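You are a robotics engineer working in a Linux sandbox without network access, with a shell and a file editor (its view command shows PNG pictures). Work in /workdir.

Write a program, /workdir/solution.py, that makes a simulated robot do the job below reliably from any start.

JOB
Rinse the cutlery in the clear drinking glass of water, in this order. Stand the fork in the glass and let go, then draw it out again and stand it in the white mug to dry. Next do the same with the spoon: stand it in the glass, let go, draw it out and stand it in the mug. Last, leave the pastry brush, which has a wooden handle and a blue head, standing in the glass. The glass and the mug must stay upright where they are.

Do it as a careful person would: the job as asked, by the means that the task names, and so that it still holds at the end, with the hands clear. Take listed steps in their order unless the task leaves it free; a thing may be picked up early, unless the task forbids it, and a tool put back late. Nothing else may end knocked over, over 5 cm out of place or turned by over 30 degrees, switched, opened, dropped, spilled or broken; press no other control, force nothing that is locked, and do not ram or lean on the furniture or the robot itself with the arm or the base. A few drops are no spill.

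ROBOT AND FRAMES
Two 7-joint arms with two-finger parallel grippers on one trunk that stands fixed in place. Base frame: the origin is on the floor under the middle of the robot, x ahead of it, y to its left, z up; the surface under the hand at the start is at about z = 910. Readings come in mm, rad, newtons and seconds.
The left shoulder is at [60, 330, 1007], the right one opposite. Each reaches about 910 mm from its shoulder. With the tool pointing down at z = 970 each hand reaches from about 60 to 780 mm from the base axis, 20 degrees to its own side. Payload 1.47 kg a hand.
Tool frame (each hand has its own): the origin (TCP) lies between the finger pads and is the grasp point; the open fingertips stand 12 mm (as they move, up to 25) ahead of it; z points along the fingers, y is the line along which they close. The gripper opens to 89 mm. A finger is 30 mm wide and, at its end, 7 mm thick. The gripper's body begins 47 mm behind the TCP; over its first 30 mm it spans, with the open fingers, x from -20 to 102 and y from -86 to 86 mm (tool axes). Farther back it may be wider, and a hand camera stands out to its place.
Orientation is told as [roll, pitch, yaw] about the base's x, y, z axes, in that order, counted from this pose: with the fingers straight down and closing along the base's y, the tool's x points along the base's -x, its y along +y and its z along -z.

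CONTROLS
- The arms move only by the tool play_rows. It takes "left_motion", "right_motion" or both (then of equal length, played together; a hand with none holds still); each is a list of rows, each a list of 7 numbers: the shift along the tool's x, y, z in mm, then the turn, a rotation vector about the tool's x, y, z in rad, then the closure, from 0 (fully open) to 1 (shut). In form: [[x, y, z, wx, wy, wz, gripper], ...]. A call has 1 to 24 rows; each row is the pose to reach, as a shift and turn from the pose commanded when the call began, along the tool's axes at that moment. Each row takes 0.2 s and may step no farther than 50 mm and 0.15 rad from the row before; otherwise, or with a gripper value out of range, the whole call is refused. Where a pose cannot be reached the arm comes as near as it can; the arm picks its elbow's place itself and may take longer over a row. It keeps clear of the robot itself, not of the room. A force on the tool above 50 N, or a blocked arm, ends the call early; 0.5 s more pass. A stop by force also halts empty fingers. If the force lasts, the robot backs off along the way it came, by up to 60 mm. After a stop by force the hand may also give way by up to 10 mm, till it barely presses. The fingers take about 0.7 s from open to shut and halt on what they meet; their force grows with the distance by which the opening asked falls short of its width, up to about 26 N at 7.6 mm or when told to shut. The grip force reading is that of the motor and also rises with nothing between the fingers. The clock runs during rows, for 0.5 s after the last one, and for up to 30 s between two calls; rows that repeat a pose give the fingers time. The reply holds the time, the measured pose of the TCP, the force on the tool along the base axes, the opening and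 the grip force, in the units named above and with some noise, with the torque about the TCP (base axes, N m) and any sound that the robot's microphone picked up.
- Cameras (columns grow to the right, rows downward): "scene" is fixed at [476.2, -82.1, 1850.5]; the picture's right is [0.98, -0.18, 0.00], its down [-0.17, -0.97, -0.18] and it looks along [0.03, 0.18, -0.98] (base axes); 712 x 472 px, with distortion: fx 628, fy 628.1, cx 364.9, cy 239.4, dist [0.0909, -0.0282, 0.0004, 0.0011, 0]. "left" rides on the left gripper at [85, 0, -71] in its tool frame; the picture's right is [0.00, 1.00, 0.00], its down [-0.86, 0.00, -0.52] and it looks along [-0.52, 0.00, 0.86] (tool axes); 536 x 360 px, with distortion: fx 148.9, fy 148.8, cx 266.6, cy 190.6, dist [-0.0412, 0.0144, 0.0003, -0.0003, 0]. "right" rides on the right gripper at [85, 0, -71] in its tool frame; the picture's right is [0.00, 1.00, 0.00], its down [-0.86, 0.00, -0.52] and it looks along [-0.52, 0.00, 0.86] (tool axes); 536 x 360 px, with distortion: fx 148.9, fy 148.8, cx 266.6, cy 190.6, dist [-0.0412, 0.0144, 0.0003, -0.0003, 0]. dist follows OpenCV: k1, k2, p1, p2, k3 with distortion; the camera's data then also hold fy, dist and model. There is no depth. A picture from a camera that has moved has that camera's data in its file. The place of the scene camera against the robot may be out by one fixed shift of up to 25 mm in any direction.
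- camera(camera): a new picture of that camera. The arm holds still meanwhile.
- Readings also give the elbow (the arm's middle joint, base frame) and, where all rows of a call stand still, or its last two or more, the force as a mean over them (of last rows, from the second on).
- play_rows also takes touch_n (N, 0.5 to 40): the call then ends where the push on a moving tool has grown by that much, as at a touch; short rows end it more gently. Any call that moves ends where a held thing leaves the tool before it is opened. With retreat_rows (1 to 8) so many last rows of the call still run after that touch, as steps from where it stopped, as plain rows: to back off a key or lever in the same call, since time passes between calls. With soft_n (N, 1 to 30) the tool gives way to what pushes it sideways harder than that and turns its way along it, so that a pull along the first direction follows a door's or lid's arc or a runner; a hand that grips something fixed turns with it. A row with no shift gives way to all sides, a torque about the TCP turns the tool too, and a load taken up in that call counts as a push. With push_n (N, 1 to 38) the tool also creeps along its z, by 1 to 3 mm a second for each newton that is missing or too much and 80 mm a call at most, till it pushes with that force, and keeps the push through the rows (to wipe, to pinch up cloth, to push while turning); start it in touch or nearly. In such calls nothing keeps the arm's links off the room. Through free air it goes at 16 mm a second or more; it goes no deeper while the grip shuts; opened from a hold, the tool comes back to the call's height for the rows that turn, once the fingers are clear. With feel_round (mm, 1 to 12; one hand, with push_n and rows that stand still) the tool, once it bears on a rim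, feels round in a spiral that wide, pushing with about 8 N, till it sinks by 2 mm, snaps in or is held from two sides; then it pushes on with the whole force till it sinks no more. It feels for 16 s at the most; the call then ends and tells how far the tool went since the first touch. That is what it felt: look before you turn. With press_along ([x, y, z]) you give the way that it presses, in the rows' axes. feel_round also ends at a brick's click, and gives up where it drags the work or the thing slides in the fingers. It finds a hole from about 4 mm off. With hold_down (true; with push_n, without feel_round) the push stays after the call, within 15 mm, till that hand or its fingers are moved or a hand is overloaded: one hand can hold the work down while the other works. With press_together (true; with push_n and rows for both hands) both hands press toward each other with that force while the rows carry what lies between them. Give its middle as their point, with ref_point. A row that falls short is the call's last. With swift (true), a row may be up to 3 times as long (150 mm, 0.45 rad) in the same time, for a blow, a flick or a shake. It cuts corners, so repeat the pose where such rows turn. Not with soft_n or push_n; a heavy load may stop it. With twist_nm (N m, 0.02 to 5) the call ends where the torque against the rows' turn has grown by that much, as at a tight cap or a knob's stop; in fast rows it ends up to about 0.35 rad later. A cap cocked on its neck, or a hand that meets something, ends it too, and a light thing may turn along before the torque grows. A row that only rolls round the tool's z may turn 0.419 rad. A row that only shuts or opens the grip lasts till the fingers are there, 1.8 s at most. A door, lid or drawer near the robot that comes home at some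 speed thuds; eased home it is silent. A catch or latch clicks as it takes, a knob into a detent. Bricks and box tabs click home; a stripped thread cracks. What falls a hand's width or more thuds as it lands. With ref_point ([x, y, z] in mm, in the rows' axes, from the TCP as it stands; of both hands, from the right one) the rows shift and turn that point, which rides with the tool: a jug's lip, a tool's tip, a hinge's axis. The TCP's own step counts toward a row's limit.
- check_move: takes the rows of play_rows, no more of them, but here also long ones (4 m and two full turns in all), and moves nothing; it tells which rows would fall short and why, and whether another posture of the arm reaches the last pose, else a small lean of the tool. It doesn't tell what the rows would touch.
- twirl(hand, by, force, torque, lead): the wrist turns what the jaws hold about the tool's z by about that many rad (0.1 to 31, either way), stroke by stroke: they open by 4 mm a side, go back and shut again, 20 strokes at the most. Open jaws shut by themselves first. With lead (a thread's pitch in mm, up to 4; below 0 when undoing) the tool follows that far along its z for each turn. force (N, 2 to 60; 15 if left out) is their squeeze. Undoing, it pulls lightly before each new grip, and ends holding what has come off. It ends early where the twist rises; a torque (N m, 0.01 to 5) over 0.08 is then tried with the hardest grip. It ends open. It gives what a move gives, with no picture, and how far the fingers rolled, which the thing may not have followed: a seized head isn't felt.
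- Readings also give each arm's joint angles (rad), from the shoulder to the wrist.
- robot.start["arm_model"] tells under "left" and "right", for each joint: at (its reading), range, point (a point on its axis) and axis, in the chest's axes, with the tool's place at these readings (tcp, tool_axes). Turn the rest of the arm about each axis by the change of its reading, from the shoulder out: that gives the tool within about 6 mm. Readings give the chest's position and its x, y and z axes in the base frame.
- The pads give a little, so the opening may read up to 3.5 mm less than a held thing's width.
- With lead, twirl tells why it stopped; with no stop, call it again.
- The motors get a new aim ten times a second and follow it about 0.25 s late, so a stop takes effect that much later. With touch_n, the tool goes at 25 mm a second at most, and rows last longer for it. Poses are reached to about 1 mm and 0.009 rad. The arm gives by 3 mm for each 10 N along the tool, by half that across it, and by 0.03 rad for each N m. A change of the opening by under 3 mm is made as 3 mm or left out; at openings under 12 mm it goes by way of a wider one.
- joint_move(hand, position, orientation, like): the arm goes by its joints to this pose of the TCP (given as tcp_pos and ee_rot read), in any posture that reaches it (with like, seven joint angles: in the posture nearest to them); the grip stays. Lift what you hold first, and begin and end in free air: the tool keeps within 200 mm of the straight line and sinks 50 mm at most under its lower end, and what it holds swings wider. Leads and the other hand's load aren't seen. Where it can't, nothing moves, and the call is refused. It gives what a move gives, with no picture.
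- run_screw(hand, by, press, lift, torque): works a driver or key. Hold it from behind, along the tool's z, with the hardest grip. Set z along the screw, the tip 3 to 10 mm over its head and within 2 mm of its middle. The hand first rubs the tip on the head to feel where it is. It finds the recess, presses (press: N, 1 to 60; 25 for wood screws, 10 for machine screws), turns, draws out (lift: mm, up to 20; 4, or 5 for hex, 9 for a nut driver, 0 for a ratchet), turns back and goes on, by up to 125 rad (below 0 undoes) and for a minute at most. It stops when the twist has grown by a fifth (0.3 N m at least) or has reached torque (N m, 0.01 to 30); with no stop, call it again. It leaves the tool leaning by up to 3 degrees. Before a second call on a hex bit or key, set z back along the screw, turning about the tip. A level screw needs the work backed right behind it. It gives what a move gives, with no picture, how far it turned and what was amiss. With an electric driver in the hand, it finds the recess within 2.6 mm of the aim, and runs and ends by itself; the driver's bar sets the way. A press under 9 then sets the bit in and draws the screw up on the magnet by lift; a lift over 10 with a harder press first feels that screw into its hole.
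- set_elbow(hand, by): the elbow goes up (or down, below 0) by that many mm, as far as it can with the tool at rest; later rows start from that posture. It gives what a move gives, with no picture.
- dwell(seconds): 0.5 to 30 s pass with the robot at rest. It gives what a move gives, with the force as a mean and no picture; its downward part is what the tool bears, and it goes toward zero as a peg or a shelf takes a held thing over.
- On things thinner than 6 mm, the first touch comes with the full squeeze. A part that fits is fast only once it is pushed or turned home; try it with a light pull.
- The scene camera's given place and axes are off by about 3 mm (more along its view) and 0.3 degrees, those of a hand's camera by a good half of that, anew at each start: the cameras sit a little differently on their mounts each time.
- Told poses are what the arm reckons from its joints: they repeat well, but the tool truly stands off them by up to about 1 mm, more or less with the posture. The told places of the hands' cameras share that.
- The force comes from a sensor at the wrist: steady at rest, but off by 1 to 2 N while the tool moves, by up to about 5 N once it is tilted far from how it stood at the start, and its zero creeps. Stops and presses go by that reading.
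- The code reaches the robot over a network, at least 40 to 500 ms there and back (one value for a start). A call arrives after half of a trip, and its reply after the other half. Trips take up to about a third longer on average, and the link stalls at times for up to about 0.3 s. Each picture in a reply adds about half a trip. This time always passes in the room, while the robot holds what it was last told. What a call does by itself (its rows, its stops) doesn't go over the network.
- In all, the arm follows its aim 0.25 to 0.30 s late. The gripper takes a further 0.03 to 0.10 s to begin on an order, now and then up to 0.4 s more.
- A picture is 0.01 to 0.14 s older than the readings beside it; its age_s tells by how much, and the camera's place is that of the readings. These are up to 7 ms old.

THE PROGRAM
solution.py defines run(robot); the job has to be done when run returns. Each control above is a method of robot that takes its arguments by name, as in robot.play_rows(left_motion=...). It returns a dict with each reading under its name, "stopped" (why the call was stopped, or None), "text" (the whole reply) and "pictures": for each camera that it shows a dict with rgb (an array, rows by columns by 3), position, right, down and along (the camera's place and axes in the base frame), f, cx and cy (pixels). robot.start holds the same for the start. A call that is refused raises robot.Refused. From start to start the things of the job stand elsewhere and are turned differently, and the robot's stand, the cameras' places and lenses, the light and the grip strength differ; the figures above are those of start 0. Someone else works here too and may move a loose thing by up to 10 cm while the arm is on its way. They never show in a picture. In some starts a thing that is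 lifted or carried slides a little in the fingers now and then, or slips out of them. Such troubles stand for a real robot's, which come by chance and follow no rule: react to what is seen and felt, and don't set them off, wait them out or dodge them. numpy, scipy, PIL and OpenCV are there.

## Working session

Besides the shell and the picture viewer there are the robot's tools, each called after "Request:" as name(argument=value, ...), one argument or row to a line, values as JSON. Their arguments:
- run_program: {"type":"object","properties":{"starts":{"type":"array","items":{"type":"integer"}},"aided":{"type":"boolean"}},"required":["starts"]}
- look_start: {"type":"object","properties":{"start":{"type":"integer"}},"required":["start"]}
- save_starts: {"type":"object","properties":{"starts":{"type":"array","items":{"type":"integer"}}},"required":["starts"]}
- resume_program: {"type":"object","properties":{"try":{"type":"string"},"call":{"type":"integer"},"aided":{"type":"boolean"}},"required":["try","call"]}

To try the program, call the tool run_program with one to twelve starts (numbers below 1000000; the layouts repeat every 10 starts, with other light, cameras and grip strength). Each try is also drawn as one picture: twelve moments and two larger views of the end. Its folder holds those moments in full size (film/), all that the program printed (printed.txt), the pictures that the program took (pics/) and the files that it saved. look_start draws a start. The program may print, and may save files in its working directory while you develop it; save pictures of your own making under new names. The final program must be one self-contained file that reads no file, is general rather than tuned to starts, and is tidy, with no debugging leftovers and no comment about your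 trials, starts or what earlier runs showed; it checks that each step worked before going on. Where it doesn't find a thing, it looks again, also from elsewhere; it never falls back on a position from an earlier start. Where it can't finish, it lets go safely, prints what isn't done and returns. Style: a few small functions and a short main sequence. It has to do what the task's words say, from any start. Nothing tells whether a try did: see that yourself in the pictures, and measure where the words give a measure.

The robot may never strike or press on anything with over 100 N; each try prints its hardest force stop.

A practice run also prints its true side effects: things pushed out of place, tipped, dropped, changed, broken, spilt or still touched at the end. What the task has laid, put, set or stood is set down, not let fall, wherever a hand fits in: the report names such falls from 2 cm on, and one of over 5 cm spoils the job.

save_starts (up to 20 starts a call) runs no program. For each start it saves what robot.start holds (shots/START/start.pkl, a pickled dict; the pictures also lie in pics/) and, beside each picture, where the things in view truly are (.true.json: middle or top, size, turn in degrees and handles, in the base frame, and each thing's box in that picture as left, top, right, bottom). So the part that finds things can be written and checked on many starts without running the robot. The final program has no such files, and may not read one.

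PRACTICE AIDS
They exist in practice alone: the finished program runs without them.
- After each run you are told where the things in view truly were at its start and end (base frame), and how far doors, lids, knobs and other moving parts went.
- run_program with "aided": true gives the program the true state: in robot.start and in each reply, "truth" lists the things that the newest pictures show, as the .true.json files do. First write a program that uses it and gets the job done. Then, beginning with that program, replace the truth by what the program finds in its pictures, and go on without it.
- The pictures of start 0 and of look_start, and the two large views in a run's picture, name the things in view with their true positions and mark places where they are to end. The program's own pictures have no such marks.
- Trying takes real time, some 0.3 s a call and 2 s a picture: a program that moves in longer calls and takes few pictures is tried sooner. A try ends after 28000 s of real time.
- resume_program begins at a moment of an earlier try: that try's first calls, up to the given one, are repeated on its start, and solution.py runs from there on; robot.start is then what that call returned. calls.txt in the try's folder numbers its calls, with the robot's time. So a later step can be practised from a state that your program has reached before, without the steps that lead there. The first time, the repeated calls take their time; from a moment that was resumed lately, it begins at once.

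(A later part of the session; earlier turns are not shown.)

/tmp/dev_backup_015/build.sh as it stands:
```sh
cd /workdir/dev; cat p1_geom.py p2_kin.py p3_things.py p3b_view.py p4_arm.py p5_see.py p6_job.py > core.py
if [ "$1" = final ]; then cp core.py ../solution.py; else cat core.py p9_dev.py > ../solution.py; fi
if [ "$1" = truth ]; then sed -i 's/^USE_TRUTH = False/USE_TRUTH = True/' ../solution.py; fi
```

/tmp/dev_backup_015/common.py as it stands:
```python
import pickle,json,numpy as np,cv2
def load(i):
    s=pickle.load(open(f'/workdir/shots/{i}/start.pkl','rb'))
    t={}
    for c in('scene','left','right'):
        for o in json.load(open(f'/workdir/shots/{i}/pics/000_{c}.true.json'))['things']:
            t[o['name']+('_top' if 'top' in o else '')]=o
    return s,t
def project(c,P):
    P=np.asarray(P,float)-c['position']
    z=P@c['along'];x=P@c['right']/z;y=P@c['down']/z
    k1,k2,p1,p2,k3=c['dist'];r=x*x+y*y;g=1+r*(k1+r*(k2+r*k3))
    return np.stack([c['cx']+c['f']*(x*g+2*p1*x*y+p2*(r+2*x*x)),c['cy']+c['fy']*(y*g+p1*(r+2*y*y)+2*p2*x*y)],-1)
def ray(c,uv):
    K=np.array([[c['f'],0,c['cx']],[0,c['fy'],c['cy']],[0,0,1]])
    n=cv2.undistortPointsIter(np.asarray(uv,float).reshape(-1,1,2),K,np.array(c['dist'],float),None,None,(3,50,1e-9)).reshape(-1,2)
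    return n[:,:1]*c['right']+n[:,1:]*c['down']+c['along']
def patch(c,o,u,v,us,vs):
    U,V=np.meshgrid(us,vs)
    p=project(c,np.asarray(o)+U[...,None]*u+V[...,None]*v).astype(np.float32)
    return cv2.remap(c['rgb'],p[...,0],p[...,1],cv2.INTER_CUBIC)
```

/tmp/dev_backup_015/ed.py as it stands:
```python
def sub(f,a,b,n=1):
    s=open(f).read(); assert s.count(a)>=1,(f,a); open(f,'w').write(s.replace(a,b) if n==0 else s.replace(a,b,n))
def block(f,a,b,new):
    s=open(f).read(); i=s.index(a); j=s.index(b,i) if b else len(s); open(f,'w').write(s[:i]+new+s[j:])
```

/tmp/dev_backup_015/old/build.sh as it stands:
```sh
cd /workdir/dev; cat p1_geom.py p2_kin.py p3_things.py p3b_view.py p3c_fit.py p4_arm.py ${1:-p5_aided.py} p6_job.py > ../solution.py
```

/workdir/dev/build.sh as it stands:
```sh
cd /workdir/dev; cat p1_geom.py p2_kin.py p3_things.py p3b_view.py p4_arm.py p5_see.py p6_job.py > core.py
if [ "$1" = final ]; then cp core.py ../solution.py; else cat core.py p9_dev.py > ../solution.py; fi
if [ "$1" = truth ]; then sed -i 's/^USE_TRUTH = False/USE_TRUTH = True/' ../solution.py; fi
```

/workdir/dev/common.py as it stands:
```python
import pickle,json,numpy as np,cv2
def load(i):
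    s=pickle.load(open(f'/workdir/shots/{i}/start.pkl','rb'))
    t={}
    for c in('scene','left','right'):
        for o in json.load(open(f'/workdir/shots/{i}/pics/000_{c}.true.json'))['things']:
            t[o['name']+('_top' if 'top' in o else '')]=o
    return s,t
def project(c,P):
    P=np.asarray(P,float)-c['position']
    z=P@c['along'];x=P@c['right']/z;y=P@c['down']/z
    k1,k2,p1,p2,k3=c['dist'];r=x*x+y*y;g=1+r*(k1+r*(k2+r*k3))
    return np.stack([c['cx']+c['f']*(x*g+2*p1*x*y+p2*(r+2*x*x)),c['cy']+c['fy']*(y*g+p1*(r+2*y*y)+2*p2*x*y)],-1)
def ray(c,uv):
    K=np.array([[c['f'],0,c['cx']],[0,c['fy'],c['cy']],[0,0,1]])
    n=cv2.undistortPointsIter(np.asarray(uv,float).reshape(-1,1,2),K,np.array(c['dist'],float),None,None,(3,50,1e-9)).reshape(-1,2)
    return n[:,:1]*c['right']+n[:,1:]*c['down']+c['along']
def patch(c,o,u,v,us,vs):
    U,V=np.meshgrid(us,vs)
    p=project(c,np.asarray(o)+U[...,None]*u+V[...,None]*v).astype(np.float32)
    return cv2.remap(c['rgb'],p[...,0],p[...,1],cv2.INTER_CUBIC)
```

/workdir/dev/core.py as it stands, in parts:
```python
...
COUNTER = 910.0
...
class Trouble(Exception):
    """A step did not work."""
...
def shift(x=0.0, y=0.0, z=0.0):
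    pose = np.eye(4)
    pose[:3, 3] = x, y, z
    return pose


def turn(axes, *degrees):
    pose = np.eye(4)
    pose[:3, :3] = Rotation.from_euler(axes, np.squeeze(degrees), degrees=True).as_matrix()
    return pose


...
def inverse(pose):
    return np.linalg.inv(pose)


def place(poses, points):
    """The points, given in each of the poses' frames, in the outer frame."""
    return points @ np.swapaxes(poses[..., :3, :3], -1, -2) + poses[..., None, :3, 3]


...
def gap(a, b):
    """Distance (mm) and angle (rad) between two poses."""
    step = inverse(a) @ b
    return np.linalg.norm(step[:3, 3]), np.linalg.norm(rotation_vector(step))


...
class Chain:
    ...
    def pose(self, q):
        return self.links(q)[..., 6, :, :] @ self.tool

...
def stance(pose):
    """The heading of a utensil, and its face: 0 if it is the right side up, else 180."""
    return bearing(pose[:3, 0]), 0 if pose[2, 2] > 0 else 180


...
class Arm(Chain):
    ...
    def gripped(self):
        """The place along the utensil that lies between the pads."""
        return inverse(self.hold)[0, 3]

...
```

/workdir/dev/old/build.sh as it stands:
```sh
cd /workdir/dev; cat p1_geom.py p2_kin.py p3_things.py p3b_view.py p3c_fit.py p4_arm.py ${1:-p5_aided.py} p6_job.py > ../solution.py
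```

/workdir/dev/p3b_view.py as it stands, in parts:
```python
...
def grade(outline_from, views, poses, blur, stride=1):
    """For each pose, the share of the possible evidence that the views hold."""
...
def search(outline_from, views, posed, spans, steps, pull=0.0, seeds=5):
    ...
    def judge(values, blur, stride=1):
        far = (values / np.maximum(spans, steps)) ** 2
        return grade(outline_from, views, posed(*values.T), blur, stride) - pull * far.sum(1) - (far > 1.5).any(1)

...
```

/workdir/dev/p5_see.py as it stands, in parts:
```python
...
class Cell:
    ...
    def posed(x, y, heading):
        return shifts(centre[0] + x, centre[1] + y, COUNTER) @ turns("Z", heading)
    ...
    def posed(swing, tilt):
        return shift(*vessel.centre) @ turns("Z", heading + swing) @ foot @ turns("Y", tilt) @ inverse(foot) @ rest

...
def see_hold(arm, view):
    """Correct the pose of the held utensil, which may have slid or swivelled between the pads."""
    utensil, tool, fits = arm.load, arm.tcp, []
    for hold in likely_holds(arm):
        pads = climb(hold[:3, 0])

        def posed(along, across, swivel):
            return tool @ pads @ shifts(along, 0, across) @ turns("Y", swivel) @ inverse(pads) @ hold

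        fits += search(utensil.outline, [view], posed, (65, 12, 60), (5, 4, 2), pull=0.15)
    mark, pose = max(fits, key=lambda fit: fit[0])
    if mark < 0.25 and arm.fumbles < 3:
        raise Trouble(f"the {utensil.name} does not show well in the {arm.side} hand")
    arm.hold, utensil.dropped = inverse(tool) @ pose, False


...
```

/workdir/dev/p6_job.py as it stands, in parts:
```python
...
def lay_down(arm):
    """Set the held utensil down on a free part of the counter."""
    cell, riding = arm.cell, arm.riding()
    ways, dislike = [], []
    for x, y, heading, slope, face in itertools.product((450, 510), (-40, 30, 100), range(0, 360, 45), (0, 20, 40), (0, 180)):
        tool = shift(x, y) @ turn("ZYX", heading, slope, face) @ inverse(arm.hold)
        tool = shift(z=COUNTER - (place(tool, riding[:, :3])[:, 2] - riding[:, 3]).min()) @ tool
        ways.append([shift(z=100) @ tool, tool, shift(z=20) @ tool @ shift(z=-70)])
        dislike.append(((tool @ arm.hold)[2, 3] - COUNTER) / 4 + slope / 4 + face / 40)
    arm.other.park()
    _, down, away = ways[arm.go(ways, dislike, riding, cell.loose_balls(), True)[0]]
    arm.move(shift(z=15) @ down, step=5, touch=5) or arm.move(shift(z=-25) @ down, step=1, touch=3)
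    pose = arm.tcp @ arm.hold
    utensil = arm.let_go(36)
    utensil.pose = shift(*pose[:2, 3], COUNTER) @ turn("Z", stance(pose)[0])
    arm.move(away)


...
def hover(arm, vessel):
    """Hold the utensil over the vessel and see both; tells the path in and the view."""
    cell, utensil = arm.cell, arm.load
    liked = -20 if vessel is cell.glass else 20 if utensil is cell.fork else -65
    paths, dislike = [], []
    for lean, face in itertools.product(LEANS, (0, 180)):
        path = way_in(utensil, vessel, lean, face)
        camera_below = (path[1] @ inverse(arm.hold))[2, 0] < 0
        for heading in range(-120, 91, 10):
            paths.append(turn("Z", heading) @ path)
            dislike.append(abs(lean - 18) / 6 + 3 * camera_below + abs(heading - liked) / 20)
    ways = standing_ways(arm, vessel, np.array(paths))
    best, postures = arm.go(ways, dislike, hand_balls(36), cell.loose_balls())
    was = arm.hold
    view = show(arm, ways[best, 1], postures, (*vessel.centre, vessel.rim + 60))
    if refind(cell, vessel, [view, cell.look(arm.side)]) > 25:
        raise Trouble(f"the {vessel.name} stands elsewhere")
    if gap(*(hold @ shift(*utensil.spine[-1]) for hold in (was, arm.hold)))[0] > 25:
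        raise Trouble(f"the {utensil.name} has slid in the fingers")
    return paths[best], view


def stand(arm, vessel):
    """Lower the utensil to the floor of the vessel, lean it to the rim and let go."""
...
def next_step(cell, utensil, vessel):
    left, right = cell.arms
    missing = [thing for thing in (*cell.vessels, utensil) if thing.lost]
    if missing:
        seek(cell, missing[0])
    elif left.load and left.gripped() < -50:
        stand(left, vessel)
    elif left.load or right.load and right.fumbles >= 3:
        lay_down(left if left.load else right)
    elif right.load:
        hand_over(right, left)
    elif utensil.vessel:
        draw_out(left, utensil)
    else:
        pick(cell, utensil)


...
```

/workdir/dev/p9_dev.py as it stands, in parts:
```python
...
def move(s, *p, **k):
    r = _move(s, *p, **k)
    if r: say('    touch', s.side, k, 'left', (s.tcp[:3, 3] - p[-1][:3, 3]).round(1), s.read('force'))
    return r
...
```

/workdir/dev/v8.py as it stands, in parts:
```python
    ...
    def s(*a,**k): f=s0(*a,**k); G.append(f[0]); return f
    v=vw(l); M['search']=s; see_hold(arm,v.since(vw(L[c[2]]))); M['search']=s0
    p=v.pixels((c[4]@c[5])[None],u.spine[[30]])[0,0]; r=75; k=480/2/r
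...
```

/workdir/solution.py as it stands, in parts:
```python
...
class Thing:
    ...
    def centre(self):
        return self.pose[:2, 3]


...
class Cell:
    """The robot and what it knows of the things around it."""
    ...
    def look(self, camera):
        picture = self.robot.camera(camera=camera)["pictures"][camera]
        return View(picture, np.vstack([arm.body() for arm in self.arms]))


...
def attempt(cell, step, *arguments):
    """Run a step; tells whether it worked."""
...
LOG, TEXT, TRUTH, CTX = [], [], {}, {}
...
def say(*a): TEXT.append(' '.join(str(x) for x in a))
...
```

View /tmp/s.png

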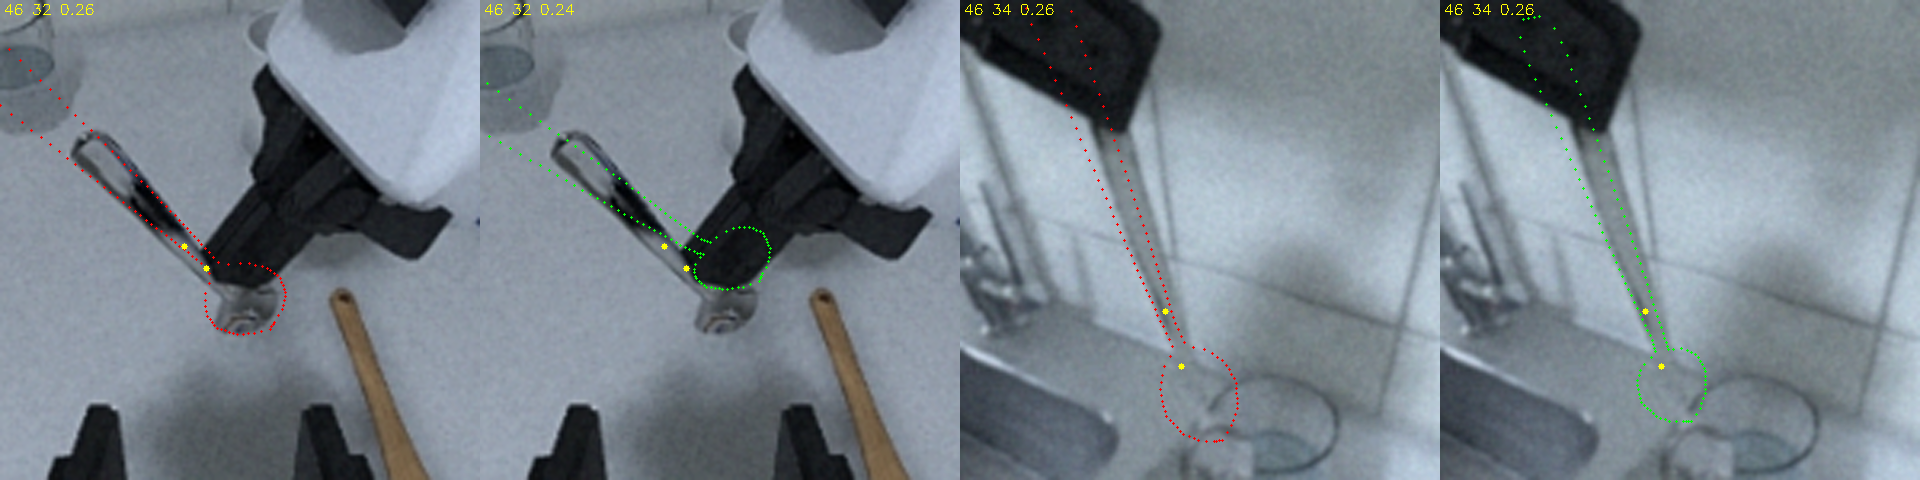

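```bash
cd /workdir/dev; python3 - <<'EOF'
from data import *
L=pickle.load(open('/workdir/runs/014_start46/log.pkl','rb'))
for n in (32,34):
    l=L[n]; c=[c for c in l['calls'] if c[0]=='hold'][0]; t=l['truth']['spoon']
    print(place(inverse(c[4]),np.array([t['centre']]+t['handles'])).round(1)); print(c[5].round(2)); print(l['picture']['position'], c[4][:3].round(2))
print(L[3]['truth']['spoon'])
EOF
grep -n "" /workdir/runs/014_start46/calls.txt | sed -n 168,200p | cut -c1-200
```

```text
[[ -9.   -2.8  29. ]
 [-32.    0.4  18.2]]
[[ 1.    0.   -0.   -4.88]
 [ 0.   -1.   -0.    0.  ]
 [-0.    0.   -1.   25.1 ]
 [ 0.    0.    0.    1.  ]]
[ 361.7   76.2 1197.3] [[   0.13   -0.98   -0.11  493.7 ]
 [  -0.76   -0.17    0.63   19.4 ]
 [  -0.64   -0.     -0.77 1046.5 ]]
[[-82.   19.8  76.6]
 [-61.6  16.3  60.3]]
[[ -0.57  -0.     0.82 -46.23]
 [  0.    -1.    -0.     0.  ]
 [  0.82  -0.     0.57  63.85]
 [  0.     0.     0.     1.  ]]
[ 643.2   41.5 1206. ] [[   0.49   -0.5     0.72  760.  ]
 [  -0.28   -0.87   -0.41  178.8 ]
 [   0.83    0.     -0.56 1186.9 ]]
{'name': 'spoon', 'centre': [360.0, 169.0, 919.0], 'size': [189.0, 39.0, 18.0], 'yaw': 81.0, 'tilt': 0, 'foot_top_z': [910.0, 928.0], 'handles': [[356.0, 143.0, 918.0]]}
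168:168 278.1 s joint_move
169:169 279.5 s joint_move
170:170 281.0 s play_rows
171:171 283.5 s joint_move
172:172 284.6 s joint_move
173:173 285.9 s joint_move
174:174 288.0 s joint_move
175:175 289.2 s joint_move
176:176 290.4 s joint_move
177:177 290.5 s camera
178:178 296.8 s play_rows
179:179 300.9 s play_rows
180:180 302.5 s play_rows
181:181 305.0 s play_rows
182:182 308.2 s joint_move
183:183 310.1 s joint_move
184:184 311.9 s joint_move
185:185 313.4 s play_rows
186:186 316.0 s joint_move
187:187 317.7 s joint_move
188:188 319.3 s joint_move
189:189 319.5 s camera
190:190 322.2 s play_rows
191:191 322.3 s camera
192:192 324.3 s joint_move
193:193 326.0 s joint_move
194:194 327.7 s joint_move
195:195 329.5 s joint_move
196:196 331.4 s play_rows
197:197 333.1 s play_rows
198:198 334.9 s play_rows
199:199 336.6 s play_rows
200:200 338.0 s play_rows
```

```bash
cd /workdir/dev; sed -i 's/(65, 12, 60), (5, 4, 2), pull=0.15/(65, 24, 60), (5, 4, 2), pull=0.15/' p5_see.py; sh build.sh; time python3 v8.py 014 46:3:32,34
```

```text
46 32 0.27 centre [[ 481.   57. 1064.]] x [-0.04 -0.49 -0.87] z [ 0.99  0.11 -0.11] ([492.0, 45.0, 1030.0], -62.0, 98, [[487.0, 55.0, 1053.0]])
46 32 0.26 centre [[ 495.   44. 1033.]] x [ 0.2  -0.46 -0.86] z [-0.97 -0.23 -0.11] ([492.0, 45.0, 1030.0], -62.0, 98, [[487.0, 55.0, 1053.0]])
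46 34 0.27 centre [[ 770.  167. 1119.]] x [ 0.08 -0.21 -0.97] z [ 0.52  0.84 -0.14] ([765.0, 153.0, 1076.0], -84.0, 84, [[765.0, 157.0, 1102.0]])
46 34 0.27 centre [[ 780.  173. 1095.]] x [ 0.23  0.03 -0.97] z [-0.47 -0.87 -0.14] ([765.0, 153.0, 1076.0], -84.0, 84, [[765.0, 157.0, 1102.0]])
real	0m1.623s
user	0m1.665s
sys	0m0.194s
```

View /tmp/s.png

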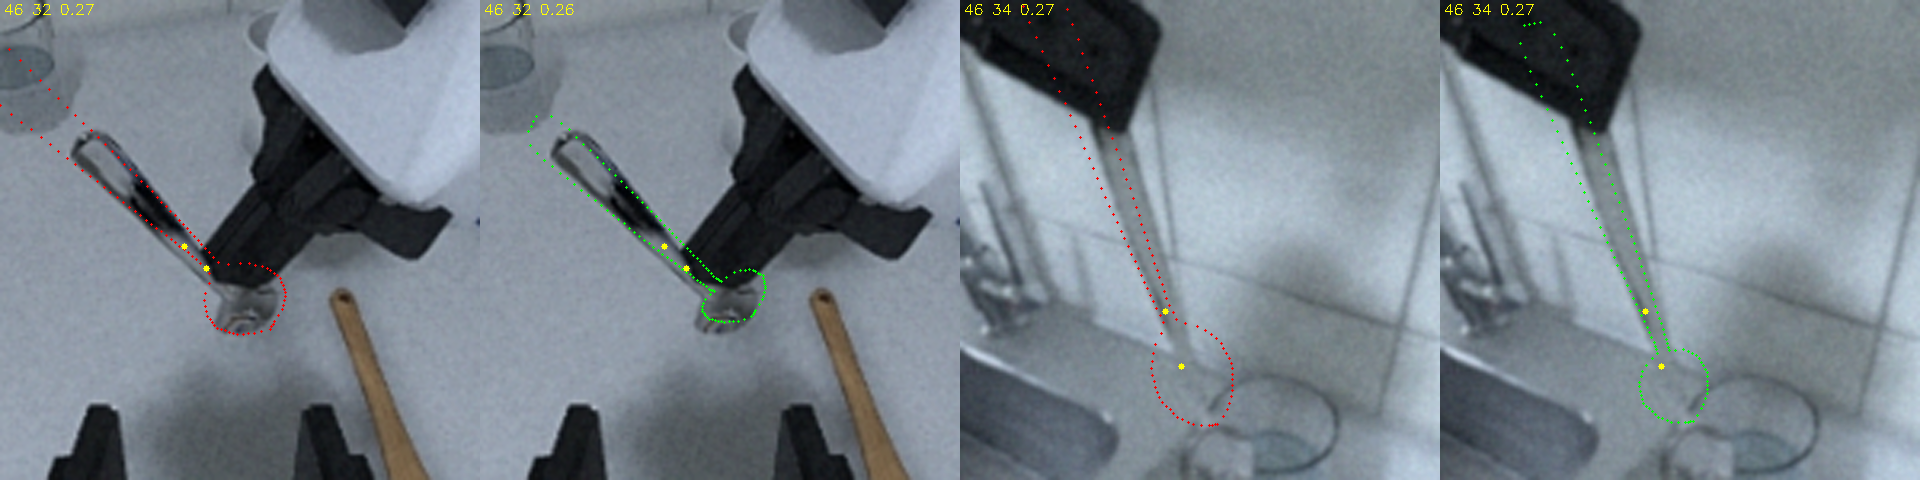

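```bash
cd /workdir/dev; python3 - <<'EOF'
from ed import *
sub('p3b_view.py','''        return grade(outline_from, views, posed(*values.T), blur, stride) - pull * far.sum(1) - (far > 1.5).any(1)''',
'''        doubt = pull * far.sum(1) / (far.sum(1) + 0.15) + (far > 1.5).any(1)
        return grade(outline_from, views, posed(*values.T), blur, stride) - doubt''')
sub('p5_see.py','pull=0.15','pull=0.06')
sub('p5_see.py','''    arm.hold, utensil.dropped = inverse(tool) @ pose, False
''','''    slid = np.linalg.norm(place(pose, utensil.spine) - place(tool @ arm.hold, utensil.spine), axis=1).max()
    arm.hold, utensil.dropped = inverse(tool) @ pose, False
    if slid > 25:
        raise Trouble(f"the {utensil.name} has slid in the {arm.side} hand")
''')
sub('p5_see.py','if mark < 0.25 and arm.fumbles < 3:','if mark < (0.3 if arm.fumbles < 2 else 0.22):')
sub('p6_job.py','''    was = arm.hold
    view = show''','''    view = show''')
sub('p6_job.py','''    if gap(*(hold @ shift(*utensil.spine[-1]) for hold in (was, arm.hold)))[0] > 25:
        raise Trouble(f"the {utensil.name} has slid in the fingers")
''','')
block('p6_job.py','    elif left.load and left.gripped','    elif right.load:','''    elif left.load and left.gripped() < -45 and left.fumbles < 5:
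        stand(left, vessel)
    elif left.load or right.load and right.fumbles >= 4:
        lay_down(left if left.load else right)
''')
sub('p6_job.py','''    utensil.pose = shift(*pose[:2, 3], COUNTER) @ turn("Z", stance(pose)[0])
''','''    utensil.pose, utensil.dropped = shift(*pose[:2, 3], COUNTER) @ turn("Z", stance(pose)[0]), True
''')
sub('p6_job.py','arm.move(shift(z=15) @ down, step=5, touch=5) or arm.move(shift(z=-25) @ down, step=1, touch=3)','arm.move(shift(z=-30) @ down, step=3, touch=8)')
EOF
sh build.sh;  python3 v8.py 014 46:3:32 2>&1 | tail -3; sed -i 's/see_hold(arm,v.since(vw(L\[c\[2\]\])))/attempt(types.SimpleNamespace(robot=types.SimpleNamespace(Refused=Trouble)),see_hold,arm,v.since(vw(L[c[2]])))/' v8.py;  python3 v8.py 014 46:3:32; cat p7_test.py | head -40
```

```text
                            ~~~~~~~~^^^^^^^^^^^^^^^^^^^^^^^^^^
  File "<string>", line 820, in see_hold
Trouble: the spoon has slid in the right hand
the spoon has slid in the right hand
46 32 0.3 centre [[ 482.   51. 1048.]] x [-0.05 -0.45 -0.89] z [ 0.99  0.12 -0.11] ([492.0, 45.0, 1030.0], -62.0, 98, [[487.0, 55.0, 1053.0]])
46 32 0.4 centre [[ 495.   44. 1025.]] x [ 0.19 -0.4  -0.9 ] z [-0.97 -0.22 -0.11] ([492.0, 45.0, 1030.0], -62.0, 98, [[487.0, 55.0, 1053.0]])


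def run(robot):
    cell = Cell(robot); rec = []; np.set_printoptions(suppress=True, precision=2, linewidth=170)
    see_scene(cell)
    orig = Arm.call
    def call(self, control, **a):
        q0 = self.q; t0 = self.cell.state['clock']; err = ''
        try: return orig(self, control, **a)
        except Trouble as t: err = str(t); raise
        finally:
            if control == 'joint_move': rec.append((self.side, q0, np.array(a['like']), self.q, self.cell.state['clock'] - t0, err))
    Arm.call = call
    global debug
    debug = lambda *a: None
    park(cell.left); park(cell.right)
    R = np.random.default_rng(int(robot.start['left_tcp_pos'][0] * 10))
    for arm, sg in ((cell.right, 1), (cell.left, -1)):
      for k in range(24):
        goal = aimed((R.uniform(380, 620), sg * R.uniform(-200, 100), R.uniform(1100, 1180)), sg * R.uniform(0, 90), R.uniform(30, 85))
        if k % 4 == 0: goal = aimed((R.uniform(330, 560), sg * R.uniform(-150, 150), 1060), R.uniform(0, 360), 0)
        try:
            arm.travel(arm.choose([[goal] * 2], [0], arm.riding(), cell.loose_balls())[1][0])
            if k % 2: park(arm)
        except Trouble as t:
            if 'blocked' in str(t): print(k, t); break
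      park(arm)
    d = np.array([np.abs(r[3] - r[2]).max() for r in rec]); print(len(rec), np.sort(d)[-12:])
    for r in rec:
        if np.abs(r[3] - r[2]).max() > .2 or r[5]: print(r[0], r[1], r[2], r[3] - r[2], round(r[4], 1), r[5])
    pickle.dump(rec, open('rec.pkl', 'wb'))
```

```bash
cd /workdir/dev; cat > p8_lay.py <<'EOF'

def _run(robot):
    cell = Cell(robot)
    for thing in (*cell.vessels, *cell.utensils):
        attempt(cell, seek, cell, thing)
    k = int(robot.start['left_tcp_pos'][0] * 10) % 3
    for u, hands in zip(np.roll(cell.utensils, k), ((cell.right, cell.left, cell.right), (cell.left,))):
        for arm in hands:
            for _ in range(5):
                if arm.load: break
                if not attempt(cell, next_step, cell, u, cell.glass):
                    for a in cell.arms: attempt(cell, withdraw, a)
            if arm.load:
                attempt(cell, lay_down, arm); say('laid', u.name, u.pose is not None and u.centre.round(0))
                for a in cell.arms: attempt(cell, a.park)
                cell.look('scene'); say('   truth', TRUTH.get(u.name))
EOF
sh build.sh; cat p8_lay.py >> ../solution.py
```

```text
(no output)
```

Request:
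run_program(
  starts=[50,53,57],
  aided=true,
)

```text
start 50: the program ran to its end; ended at 418 s after 251 calls; force stops 0; side effects: none; picture: runs/015_start50/film.png
truly, at the start (base frame, mm): fork middle [658.0, 54.0, 921.0], turned -171.0 degrees; tumbler top [635.0, 186.0, 922.0], turned -119.0 degrees; mug top [820.0, 17.0, 917.0], turned -78.0 degrees; spoon middle [478.0, 136.0, 919.0], turned -63.0 degrees; pastry brush middle [480.0, -100.0, 916.0], turned -45.0 degrees; dish cloth middle [525.0, -318.0, 914.0], its own corners [[405.0, -213.0, 916.0], [420.0, -438.0, 913.0], [646.0, -419.0, 913.0], [630.0, -205.0, 913.0]], 99% lying open; tumbler middle [635.0, 186.0, 956.0], turned -119.0 degrees; kettle switch middle [683.0, -304.0, 948.0], turned to 0.0 degrees (shut 0.0, open 14.0)
truly, at the end (base frame, mm): fork middle [658.0, 54.0, 921.0], turned -171.0 degrees; tumbler top [635.0, 186.0, 922.0], turned -119.0 degrees; mug top [820.0, 17.0, 917.0], turned -78.0 degrees; spoon middle [447.0, 101.0, 919.0], turned -110.0 degrees; pastry brush middle [504.0, -41.0, 915.0], turned 0.0 degrees; dish cloth middle [525.0, -318.0, 914.0], its own corners [[405.0, -213.0, 916.0], [420.0, -438.0, 913.0], [646.0, -419.0, 913.0], [630.0, -205.0, 913.0]], 99% lying open; tumbler middle [635.0, 186.0, 956.0], turned -119.0 degrees; kettle switch middle [683.0, -304.0, 948.0], turned to 0.0 degrees (shut 0.0, open 14.0)
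truly, parts that move: kettle switch turns from 0 (shut) to 14 (open) degrees: 0 at the start, 0 to 0 on the way, 0 at the end; kettle lid turns from 0 (shut) to 82 (open) degrees: -0 at the start, -0 to -0 on the way, -0 at the end; top sink unit drawer slides from 0 (shut) to 475 (open) mm: 0 at the start, 0 to 0 on the way, 0 at the end; second sink unit drawer slides from 0 (shut) to 475 (open) mm: 0 at the start, 0 to 0 on the way, 0 at the end
the right hand missed the spoon
the pastry brush slipped out

start 53: the program ran to its end; ended at 422 s after 197 calls; force stops 0; side effects: none; picture: runs/015_start53/film.png
truly, at the start (base frame, mm): fork middle [527.0, 226.0, 922.0], turned -140.0 degrees; tumbler top [862.0, 98.0, 922.0], turned 116.0 degrees; mug top [590.0, -24.0, 917.0], turned -55.0 degrees; spoon middle [390.0, 245.0, 919.0], turned -78.0 degrees; pastry brush middle [400.0, -72.0, 916.0], turned 30.0 degrees; mug middle [600.0, -39.0, 957.0], turned -55.0 degrees; dish cloth middle [475.0, -268.0, 914.0], its own corners [[355.0, -163.0, 916.0], [370.0, -388.0, 913.0], [596.0, -369.0, 913.0], [580.0, -155.0, 913.0]], 99% lying open; kettle switch middle [633.0, -254.0, 948.0], turned to 0.0 degrees (shut 0.0, open 14.0); kettle lid middle [743.0, -258.0, 1125.0], turned to -0.0 degrees (shut 0.0, open 82.0)
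truly, at the end (base frame, mm): fork middle [448.0, 43.0, 925.0], turned -88.0 degrees; tumbler top [862.0, 98.0, 922.0], turned 116.0 degrees; mug top [590.0, -24.0, 917.0], turned -55.0 degrees; spoon middle [390.0, 245.0, 919.0], turned -78.0 degrees; pastry brush middle [450.0, 101.0, 915.0], turned 46.0 degrees; dish cloth middle [475.0, -268.0, 914.0], its own corners [[355.0, -163.0, 916.0], [370.0, -388.0, 913.0], [596.0, -369.0, 913.0], [580.0, -155.0, 913.0]], 99% lying open; kettle switch middle [633.0, -254.0, 948.0], turned to 0.0 degrees (shut 0.0, open 14.0)
truly, parts that move: kettle switch turns from 0 (shut) to 14 (open) degrees: 0 at the start, 0 to 0 on the way, 0 at the end; kettle lid turns from 0 (shut) to 82 (open) degrees: -0 at the start, -0 to -0 on the way, -0 at the end; top sink unit drawer slides from 0 (shut) to 475 (open) mm: 0 at the start, 0 to 0 on the way, 0 at the end; second sink unit drawer slides from 0 (shut) to 475 (open) mm: 0 at the start, 0 to 0 on the way, 0 at the end; tap lever turns from 0 (shut) to 40 (open) degrees: 0 at the start, 0 to 0 on the way, 0 at the end; tap spout turns from 0 (shut) to 60 (open) degrees: 0 at the start, 0 to 0 on the way, 0 at the end
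the left arm has no clear way
the fork is out of reach
the fork has slid in the right hand

start 57: the program ran to its end; ended at 366 s after 191 calls; force stops 0; side effects: none; picture: runs/015_start57/film.png
truly, at the start (base frame, mm): fork middle [489.0, 170.0, 921.0], turned -91.0 degrees; tumbler top [809.0, 189.0, 922.0], turned 136.0 degrees; mug top [771.0, -18.0, 917.0], turned 65.0 degrees; spoon middle [365.0, 106.0, 919.0], turned 74.0 degrees; pastry brush middle [523.0, -45.0, 916.0], turned 169.0 degrees; dish cloth middle [475.0, -268.0, 914.0], its own corners [[355.0, -163.0, 916.0], [370.0, -388.0, 913.0], [596.0, -369.0, 913.0], [580.0, -155.0, 913.0]], 99% lying open; kettle switch middle [633.0, -254.0, 948.0], turned to 0.0 degrees (shut 0.0, open 14.0); kettle lid middle [743.0, -258.0, 1125.0], turned to -0.0 degrees (shut 0.0, open 82.0)
truly, at the end (base frame, mm): fork middle [489.0, 170.0, 921.0], turned -91.0 degrees; tumbler top [809.0, 189.0, 922.0], turned 136.0 degrees; mug top [771.0, -18.0, 917.0], turned 65.0 degrees; spoon middle [507.0, 31.0, 919.0], turned 2.0 degrees; pastry brush middle [501.0, -40.0, 915.0], turned 1.0 degrees; dish cloth middle [475.0, -268.0, 914.0], its own corners [[355.0, -163.0, 916.0], [370.0, -388.0, 913.0], [596.0, -369.0, 913.0], [580.0, -155.0, 913.0]], 99% lying open; kettle switch middle [633.0, -254.0, 948.0], turned to 0.0 degrees (shut 0.0, open 14.0)
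truly, parts that move: kettle switch turns from 0 (shut) to 14 (open) degrees: 0 at the start, 0 to 0 on the way, 0 at the end; kettle lid turns from 0 (shut) to 82 (open) degrees: -0 at the start, -0 to -0 on the way, -0 at the end; top sink unit drawer slides from 0 (shut) to 475 (open) mm: 0 at the start, 0 to 0 on the way, 0 at the end; second sink unit drawer slides from 0 (shut) to 475 (open) mm: 0 at the start, 0 to 0 on the way, 0 at the end; tap spout turns from 0 (shut) to 60 (open) degrees: 0 at the start, 0 to 0 on the way, 0 at the end; tap lever turns from 0 (shut) to 40 (open) degrees: 0 at the start, 0 to 0 on the way, 0 at the end
```

```bash
cd /workdir/runs; for s in 50 53 57; do echo == $s; grep -v "^    go\|find glass\|find mug\|^seek" 015_start$s/debug.txt | cut -c1-210 | sed 's/, .size.*yaw/ yaw/'; done | head -150
```

```text
== 50
    find fork [2] 330 True grade 0.46 rivals [0.57, 0.57, 0.35, 0.3] [660.  52.] err (array([-1.,  2.]), 0) cpu 3.4
    find spoon [3] 330 True grade 0.58 rivals [0.45, 0.35] [479. 133.] err (array([ 4., -0.]), 1) cpu 3.4
    find pastry brush [4] 330 True grade 0.85 rivals [0.38, 0.31] [ 481. -105.] err (array([ 4., -3.]), 0) cpu 2.9
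pick ['', 'spoon'] call 16 t 14
    find spoon [5] 125 True grade 0.58 rivals [0.45, 0.37] [479. 137.] err (array([-1.,  1.]), 0) cpu 0.6
    touch right {'step': 0.8, 'touch': 3} left [0.7 0.2 5.9] [ 0.1 -0.2  0.8]
    take right 7.6 [-0.2  0.2  1.2]
lay_down ['right'] call 29 t 49
    touch right {'step': 3, 'touch': 8} left [ 0.3 -0.1 20.6] [-0.2  0.   0.5]
laid spoon [450. 100.]
   truth {'name': 'spoon', 'centre': [451.0, 99.0, 919.0] yaw': -46.0, 'tilt': 0, 'foot_top_z': [910.0, 928.0], 'handles': [[433.0, 118.0, 918.0]]}
pick ['', 'spoon'] call 42 t 72
    find spoon [7] 125 True grade 0.57 rivals [0.45, 0.36] [452. 100.] err (array([1., 1.]), 0) cpu 0.6
    touch right {'step': 0.8, 'touch': 3} left [-0.2  0.1  5.9] [0.1 0.3 0.9]
    take right 7.6 [0.3 0.4 1.2]
hand_over ['right', 'left'] call 54 t 97
    hold right spoon 9 grade [0.5, 0.4] w 7.6 eye [ -77. -163.  115.] change [[2.0, -4.0], [2.0, -1.0]] err [[2.0, -0.0, -2.0], [2.0, -0.0, -0.0]] prior err [[-0.0, -0.0, 2.0], [-0.0, -0.0, 1.0]]
    take left 12.0 [ 0.3 -1.2 -0.4]
lay_down ['left'] call 81 t 134
laid spoon [510.  30.]
   truth {'name': 'spoon', 'centre': [511.0, 34.0, 919.0] yaw': -90.0, 'tilt': 4, 'foot_top_z': [909.0, 929.0], 'handles': [[510.0, 60.0, 918.0]]}
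pick ['', 'spoon'] call 97 t 160
    find spoon [11] 125 True grade 0.53 rivals [0.4, 0.36] [514.  36.] err (array([-2.,  3.]), 1) cpu 0.8
    touch right {'step': 0.8, 'touch': 3} left [-0.2  0.1  5.8] [0.1 0.2 0.8]
    take right 0.0 [0.  0.3 0.2]
  TROUBLE the right hand missed the spoon call 108
pick ['', 'spoon'] call 110 t 185
    find spoon [12] 125 True grade 0.54 rivals [0.47, 0.4] [472. 122.] err (array([-3.,  6.]), 4) cpu 0.7
    find spoon [13] 125 True grade 0.57 rivals [0.41, 0.41] [468. 121.] err (array([-2.,  2.]), 2) cpu 0.7
    touch right {'step': 0.8, 'touch': 3} left [0.4 0.5 5.9] [0.1 0.2 0.6]
    take right 7.6 [0.6 0.1 1.1]
lay_down ['right'] call 119 t 204
    touch right {'step': 3, 'touch': 8} left [ 0.4  0.3 28.7] [0.  0.4 1.1]
laid spoon [450. 100.]
   truth {'name': 'spoon', 'centre': [447.0, 97.0, 919.0] yaw': -109.0, 'tilt': 14, 'foot_top_z': [905.0, 933.0], 'handles': [[456.0, 122.0, 919.0]]}
pick ['', 'pastry brush'] call 131 t 226
    SWING OFF right [ 0.22 -0.04  0.11  1.91  0.27  1.36 -1.77] [-0.07 -0.04  0.39  1.91  0.28  1.37 -1.78]
    SWING FAILED right [ 0.49 -0.01  0.    1.8   0.    1.35 -1.87] [ 0.01 -0.02  0.48  1.8   0.    1.35 -1.87]
    SWING FAILED right [ 0.49 -0.01  0.    1.8   0.    1.35 -1.87] [ 0.01 -0.01  0.48  1.8   0.    1.35 -1.87]
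    SWING FAILED right [ 0.49 -0.01  0.    1.8   0.    1.35 -1.87] [ 0.01 -0.01  0.48  1.8   0.    1.35 -1.87]
    SWING OFF right [ 0.32 -0.03  0.23  1.83 -0.09  1.33 -0.22] [ 0.04 -0.04  0.51  1.83 -0.08  1.33 -0.22]
    find pastry brush [15] 125 True grade 0.82 rivals [0.4, 0.37] [ 483. -102.] err (array([4., 1.]), 0) cpu 0.6
    touch right {'step': 0.8, 'touch': 3} left [ 0.5 -0.2  4.5] [-0.1 -0.3  0.8]
    take right 21.1 [ 0.2 -0.3  6.3]
hand_over ['right', 'left'] call 152 t 264
    hold right pastry brush 17 grade [0.56] w 16.3 eye [ -48. -154.  136.] change [[1.0, -6.0], [1.0, -7.0]] err [[4.0, -2.0, -4.0], [4.0, 5.0, 4.0]] prior err [[3.0, -2.0, 1.0], [3.0, 5.0, 11.0]]
    take left 8.4 [ 0.3 -0.7 -0.1]
  TROUBLE the pastry brush slipped out call 176
    SWING FAILED right [-0.09 -0.03  0.74  1.79 -0.11  1.39  1.08] [ 0.38 -0.03  0.27  1.8  -0.13  1.39  1.09]
    find pastry brush [18] 330 True grade 0.82 rivals [0.42, 0.36] [493. 115.] err (array([5., 1.]), -1) cpu 3.4
pick ['', 'pastry brush'] call 190 t 315
    find pastry brush [19] 125 True grade 0.84 rivals [0.49, 0.42] [493. 121.] err (array([-0.,  2.]), -1) cpu 0.6
    touch right {'step': 0.8, 'touch': 3} left [-0.2  0.1  5.8] [-0.3  0.4  0.8]
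    take right 22.8 [ 0.2  0.9 -0.2]
hand_over ['right', 'left'] call 204 t 346
    hold right pastry brush 21 grade [0.59, 0.58] w 22.8 eye [-104. -131.  126.] change [[3.0, 7.0], [3.0, -4.0]] err [[2.0, -4.0, 3.0], [2.0, 4.0, -2.0]] prior err [[-0.0, -4.0, -3.0], [-1.0, 4.0, 2.0]]
    take left 17.6 [ 1.6 -0.9  0.1]
lay_down ['left'] call 229 t 381
    SWING OFF left [ 0.15  0.05 -0.11  1.91  1.21  1.62 -2.36] [-0.1   0.04  0.15  1.91  1.2   1.61 -2.35]
    SWING FAILED left [ 0.46  0.01 -0.33  1.85  1.09  1.57 -2.63] [-0.06  0.01  0.19  1.85  1.09  1.56 -2.62]
laid pastry brush [509. -40.]
   truth {'name': 'pastry brush', 'centre': [504.0, -41.0, 915.0] yaw': 0.0, 'tilt': 179, 'foot_top_z': [908.0, 922.0], 'handles': [[465.0, -41.0, 915.0]]}
END calls 251 cpu 35
== 53
    find fork [2] 330 True grade 0.49 rivals [0.31, 0.43] [ 764. -282.] err (array([-524.,  197.]), -84) cpu 3.4
    find spoon [3] 330 True grade 0.49 rivals [0.4, 0.29] [387. 248.] err (array([-3., -2.]), 2) cpu 3.5
    find pastry brush [4] 330 True grade 0.80 rivals [0.39, 0.31] [396. -69.] err (array([-2.,  4.]), -1) cpu 2.8
pick ['', 'pastry brush'] call 15 t 17
    find pastry brush [5] 125 True grade 0.77 rivals [0.48, 0.4] [401. -71.] err (array([1., 0.]), 0) cpu 0.5
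    touch right {'step': 0.8, 'touch': 3} left [-0.6  0.5  4.6] [0.4 0.  0.5]
    take right 21.1 [-0.7 -1.4  4.4]
lay_down ['right'] call 26 t 57
    touch right {'step': 3, 'touch': 8} left [ 0.8  0.1 16. ] [ 0.1 -0.4  0.7]
laid pastry brush [451.  30.]
   truth {'name': 'pastry brush', 'centre': [450.0, 30.0, 916.0] yaw': 44.0, 'tilt': 0, 'foot_top_z': [910.0, 921.0], 'handles': [[422.0, 3.0, 915.0]]}
pick ['', 'pastry brush'] call 41 t 91
    find pastry brush [7] 125 True grade 0.79 rivals [0.49, 0.39] [450.  29.] err (array([-1., -0.]), 1) cpu 0.6
    touch right {'step': 0.8, 'touch': 3} left [ 0.4 -0.4  4.6] [ 0.1 -0.2  0.1]
    take right 21.1 [-0.5 -0.6  3.3]
hand_over ['right', 'left'] call 52 t 120
    hold right pastry brush 9 grade [0.57, 0.58] w 21.1 eye [-101.  163.  -81.] change [[1.0, -8.0], [1.0, -3.0]] err [[107.0, 1.0, 83.0], [-117.0, -1.0, -103.0]] prior err [[99.0, 1.0, 85.0], [-120.0, -1.0, -1
  TROUBLE the left arm has no clear way call 65
hand_over ['right', 'left'] call 65 t 143
    hold right pastry brush 11 grade [0.61] w 21.1 eye [ -44.  148. -124.] change [[0.0, -5.0], [0.0, 3.0]] err [[95.0, 2.0, 85.0], [-108.0, -2.0, -104.0]] prior err [[100.0, 2.0, 85.0], [-111.0, -2.0, -104.0]]
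    take left 17.6 [-1.6 -0.1  0.5]
lay_down ['left'] call 88 t 183
laid pastry brush [510.  98.]
   truth {'name': 'pastry brush', 'centre': [508.0, 96.0, 915.0] yaw': 46.0, 'tilt': 179, 'foot_top_z': [908.0, 922.0], 'handles': [[481.0, 68.0, 915.0]]}
pick ['', 'pastry brush'] call 109 t 228
    find pastry brush [13] 125 True grade 0.87 rivals [0.48, 0.45] [508.  96.] err (array([0., 0.]), 0) cpu 0.6
    touch right {'step': 0.8, 'touch': 3} left [-0.   0.3  5.7] [ 0.3 -0.6  0.6]
    take right 21.8 [ 0.6 -0.2  2.3]
lay_down ['right'] call 122 t 261
    touch right {'step': 3, 'touch': 8} left [-0.1  0.7 14.9] [ 0.2 -0.1  0.1]
laid pastry brush [450. 101.]
   truth {'name': 'pastry brush', 'centre': [450.0, 101.0, 915.0] yaw': 46.0, 'tilt': 179, 'foot_top_z': [908.0, 922.0], 'handles': [[423.0, 74.0, 915.0]]}
pick ['', 'fork'] call 135 t 290
  TROUBLE the fork is out of reach call 135
    find fork [15] 330 True grade 0.49 rivals [0.41, 0.38] [530. 236.] err (array([-9., -6.]), 0) cpu 3.4
pick ['', 'fork'] call 136 t 290
    find fork [16] 125 True grade 0.54 rivals [0.44, 0.42] [528. 227.] err (array([-2.,  0.]), 0) cpu 0.6
    touch right {'step': 0.8, 'touch': 3} left [0.2 0.6 6.1] [ 0.  -0.6  0.7]
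    take right 8.0 [ 0.1 -0.5  1.8]
hand_over ['right', 'left'] call 149 t 327
    hold right fork 18 grade [0.4] w 8.0 eye [-122. -163.   71.] change [[6.0, 8.0], [6.0, -26.0]] err [[7.0, -0.0, -4.0], [7.0, 0.0, -4.0]] prior err [[2.0, -0.0, -13.0], [-4.0, 0.0, 20.0]]
  TROUBLE the fork has slid in the right hand call 163
hand_over ['right', 'left'] call 163 t 353
    hold right fork 20 grade [0.47] w 8.0 eye [-101. -163.   87.] change [[-0.0, 1.0], [-1.0, 3.0]] err [[7.0, -0.0, -3.0], [6.0, 2.0, -1.0]] prior err [[7.0, -0.0, -5.0], [7.0, 2.0, -4.0]]
    take left 10.9 [-2.4  0.1  0.8]
lay_down ['left'] call 181 t 387
laid fork [450.  29.]
   truth {'name': 'fork', 'centre': [448.0, 43.0, 925.0] yaw': -88.0, 'tilt': 4, 'foot_top_z': [908.0, 942.0], 'handles': [[448.0, 70.0, 923.0]]}
END calls 197 cpu 29
== 57
    find fork [2] 330 True grade 0.58 rivals [0.43, 0.33] [492. 179.] err (array([-9.,  2.]), 0) cpu 3.5
    find spoon [3] 330 True grade 0.50 rivals [0.39, 0.34] [367. 112.] err (array([ 6., -1.]), 1) cpu 3.4
    find pastry brush [4] 330 True grade 0.88 rivals [0.38, 0.33] [525. -41.] err (array([-1., -4.]), 1) cpu 2.8
pick ['', 'spoon'] call 16 t 15
    find spoon [5] 125 True grade 0.52 rivals [0.39, 0.39] [369. 109.] err (array([ 4., -3.]), -2) cpu 0.6
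    touch right {'step': 0.8, 'touch': 3} left [-0.7  0.   6.3] [-0.2 -0.6  0.7]
    take right 7.1 [-0.1  0.1  0.8]
lay_down ['right'] call 28 t 55
    touch right {'step': 3, 'touch': 8} left [ 0.3  0.9 20.5] [0.2 0.3 0.4]
laid spoon [510.  31.]
   truth {'name': 'spoon', 'centre': [506.0, 30.0, 919.0] yaw': 2.0, 'tilt': 17, 'foot_top_z': [904.0, 934.0], 'handles': [[480.0, 30.0, 919.0]]}
pick ['', 'spoon'] call 42 t 83
    find spoon [7] 125 True grade 0.51 rivals [0.42, 0.39] [509.  29.] err (array([ 3., -1.]), 0) cpu 0.7
    touch right {'step': 0.8, 'touch': 3} left [ 0.  -0.1  6.1] [ 0.2 -0.3  0.9]
    take right 7.1 [-0.1  0.   2.4]
hand_over ['right', 'left'] call 54 t 112
    hold right spoon 9 grade [0.49, 0.42] w 7.1 eye [ -77. -163.  108.] change [[-3.0, 1.0], [-2.0, -3.0]] err [[0.0, 2.0, -4.0], [-1.0, -5.0, 3.0]] prior err [[3.0, 2.0, -5.0], [2.0, -5.0, 7.0]]
    take left 12.1 [ 0.6 -1.  -0.9]
lay_down ['left'] call 80 t 152
laid spoon [510.  30.]
   truth {'name': 'spoon', 'centre': [506.0, 18.0, 919.0] yaw': -5.0, 'tilt': 17, 'foot_top_z': [904.0, 934.0], 'handles': [[479.0, 20.0, 919.0]]}
pick ['', 'spoon'] call 102 t 193
    find spoon [11] 125 True grade 0.56 rivals [0.41, 0.36] [509.  17.] err (array([ 4., -0.]), -2) cpu 0.8
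    find spoon [12] 125 True grade 0.51 rivals [0.43, 0.37] [509.  17.] err (array([ 3., -1.]), -2) cpu 0.6
    touch right {'step': 0.8, 'touch': 3} left [0.4 0.  5.9] [-0.1 -0.4  0.8]
    take right 7.1 [ 0.7 -0.7  2.3]
lay_down ['right'] call 117 t 226
    touch right {'step': 3, 'touch': 8} left [ 1.5  0.3 21. ] [ 0.1 -0.3  0.9]
laid spoon [511.  30.]
   truth {'name': 'spoon', 'centre': [507.0, 31.0, 919.0] yaw': 2.0, 'tilt': 17, 'foot_top_z': [904.0, 934.0], 'handles': [[481.0, 30.0, 919.0]]}
pick ['', 'pastry brush'] call 129 t 250
    find pastry brush [14] 125 True grade 0.83 rivals [0.46, 0.37] [524. -45.] err (array([-1., -0.]), 1) cpu 0.5
    touch right {'step': 0.8, 'touch': 3} left [-0.2  0.   4.6] [ 0.2 -0.4  0.7]
    take right 21.1 [-0.9 -1.   3.9]
hand_over ['right', 'left'] call 142 t 278
```

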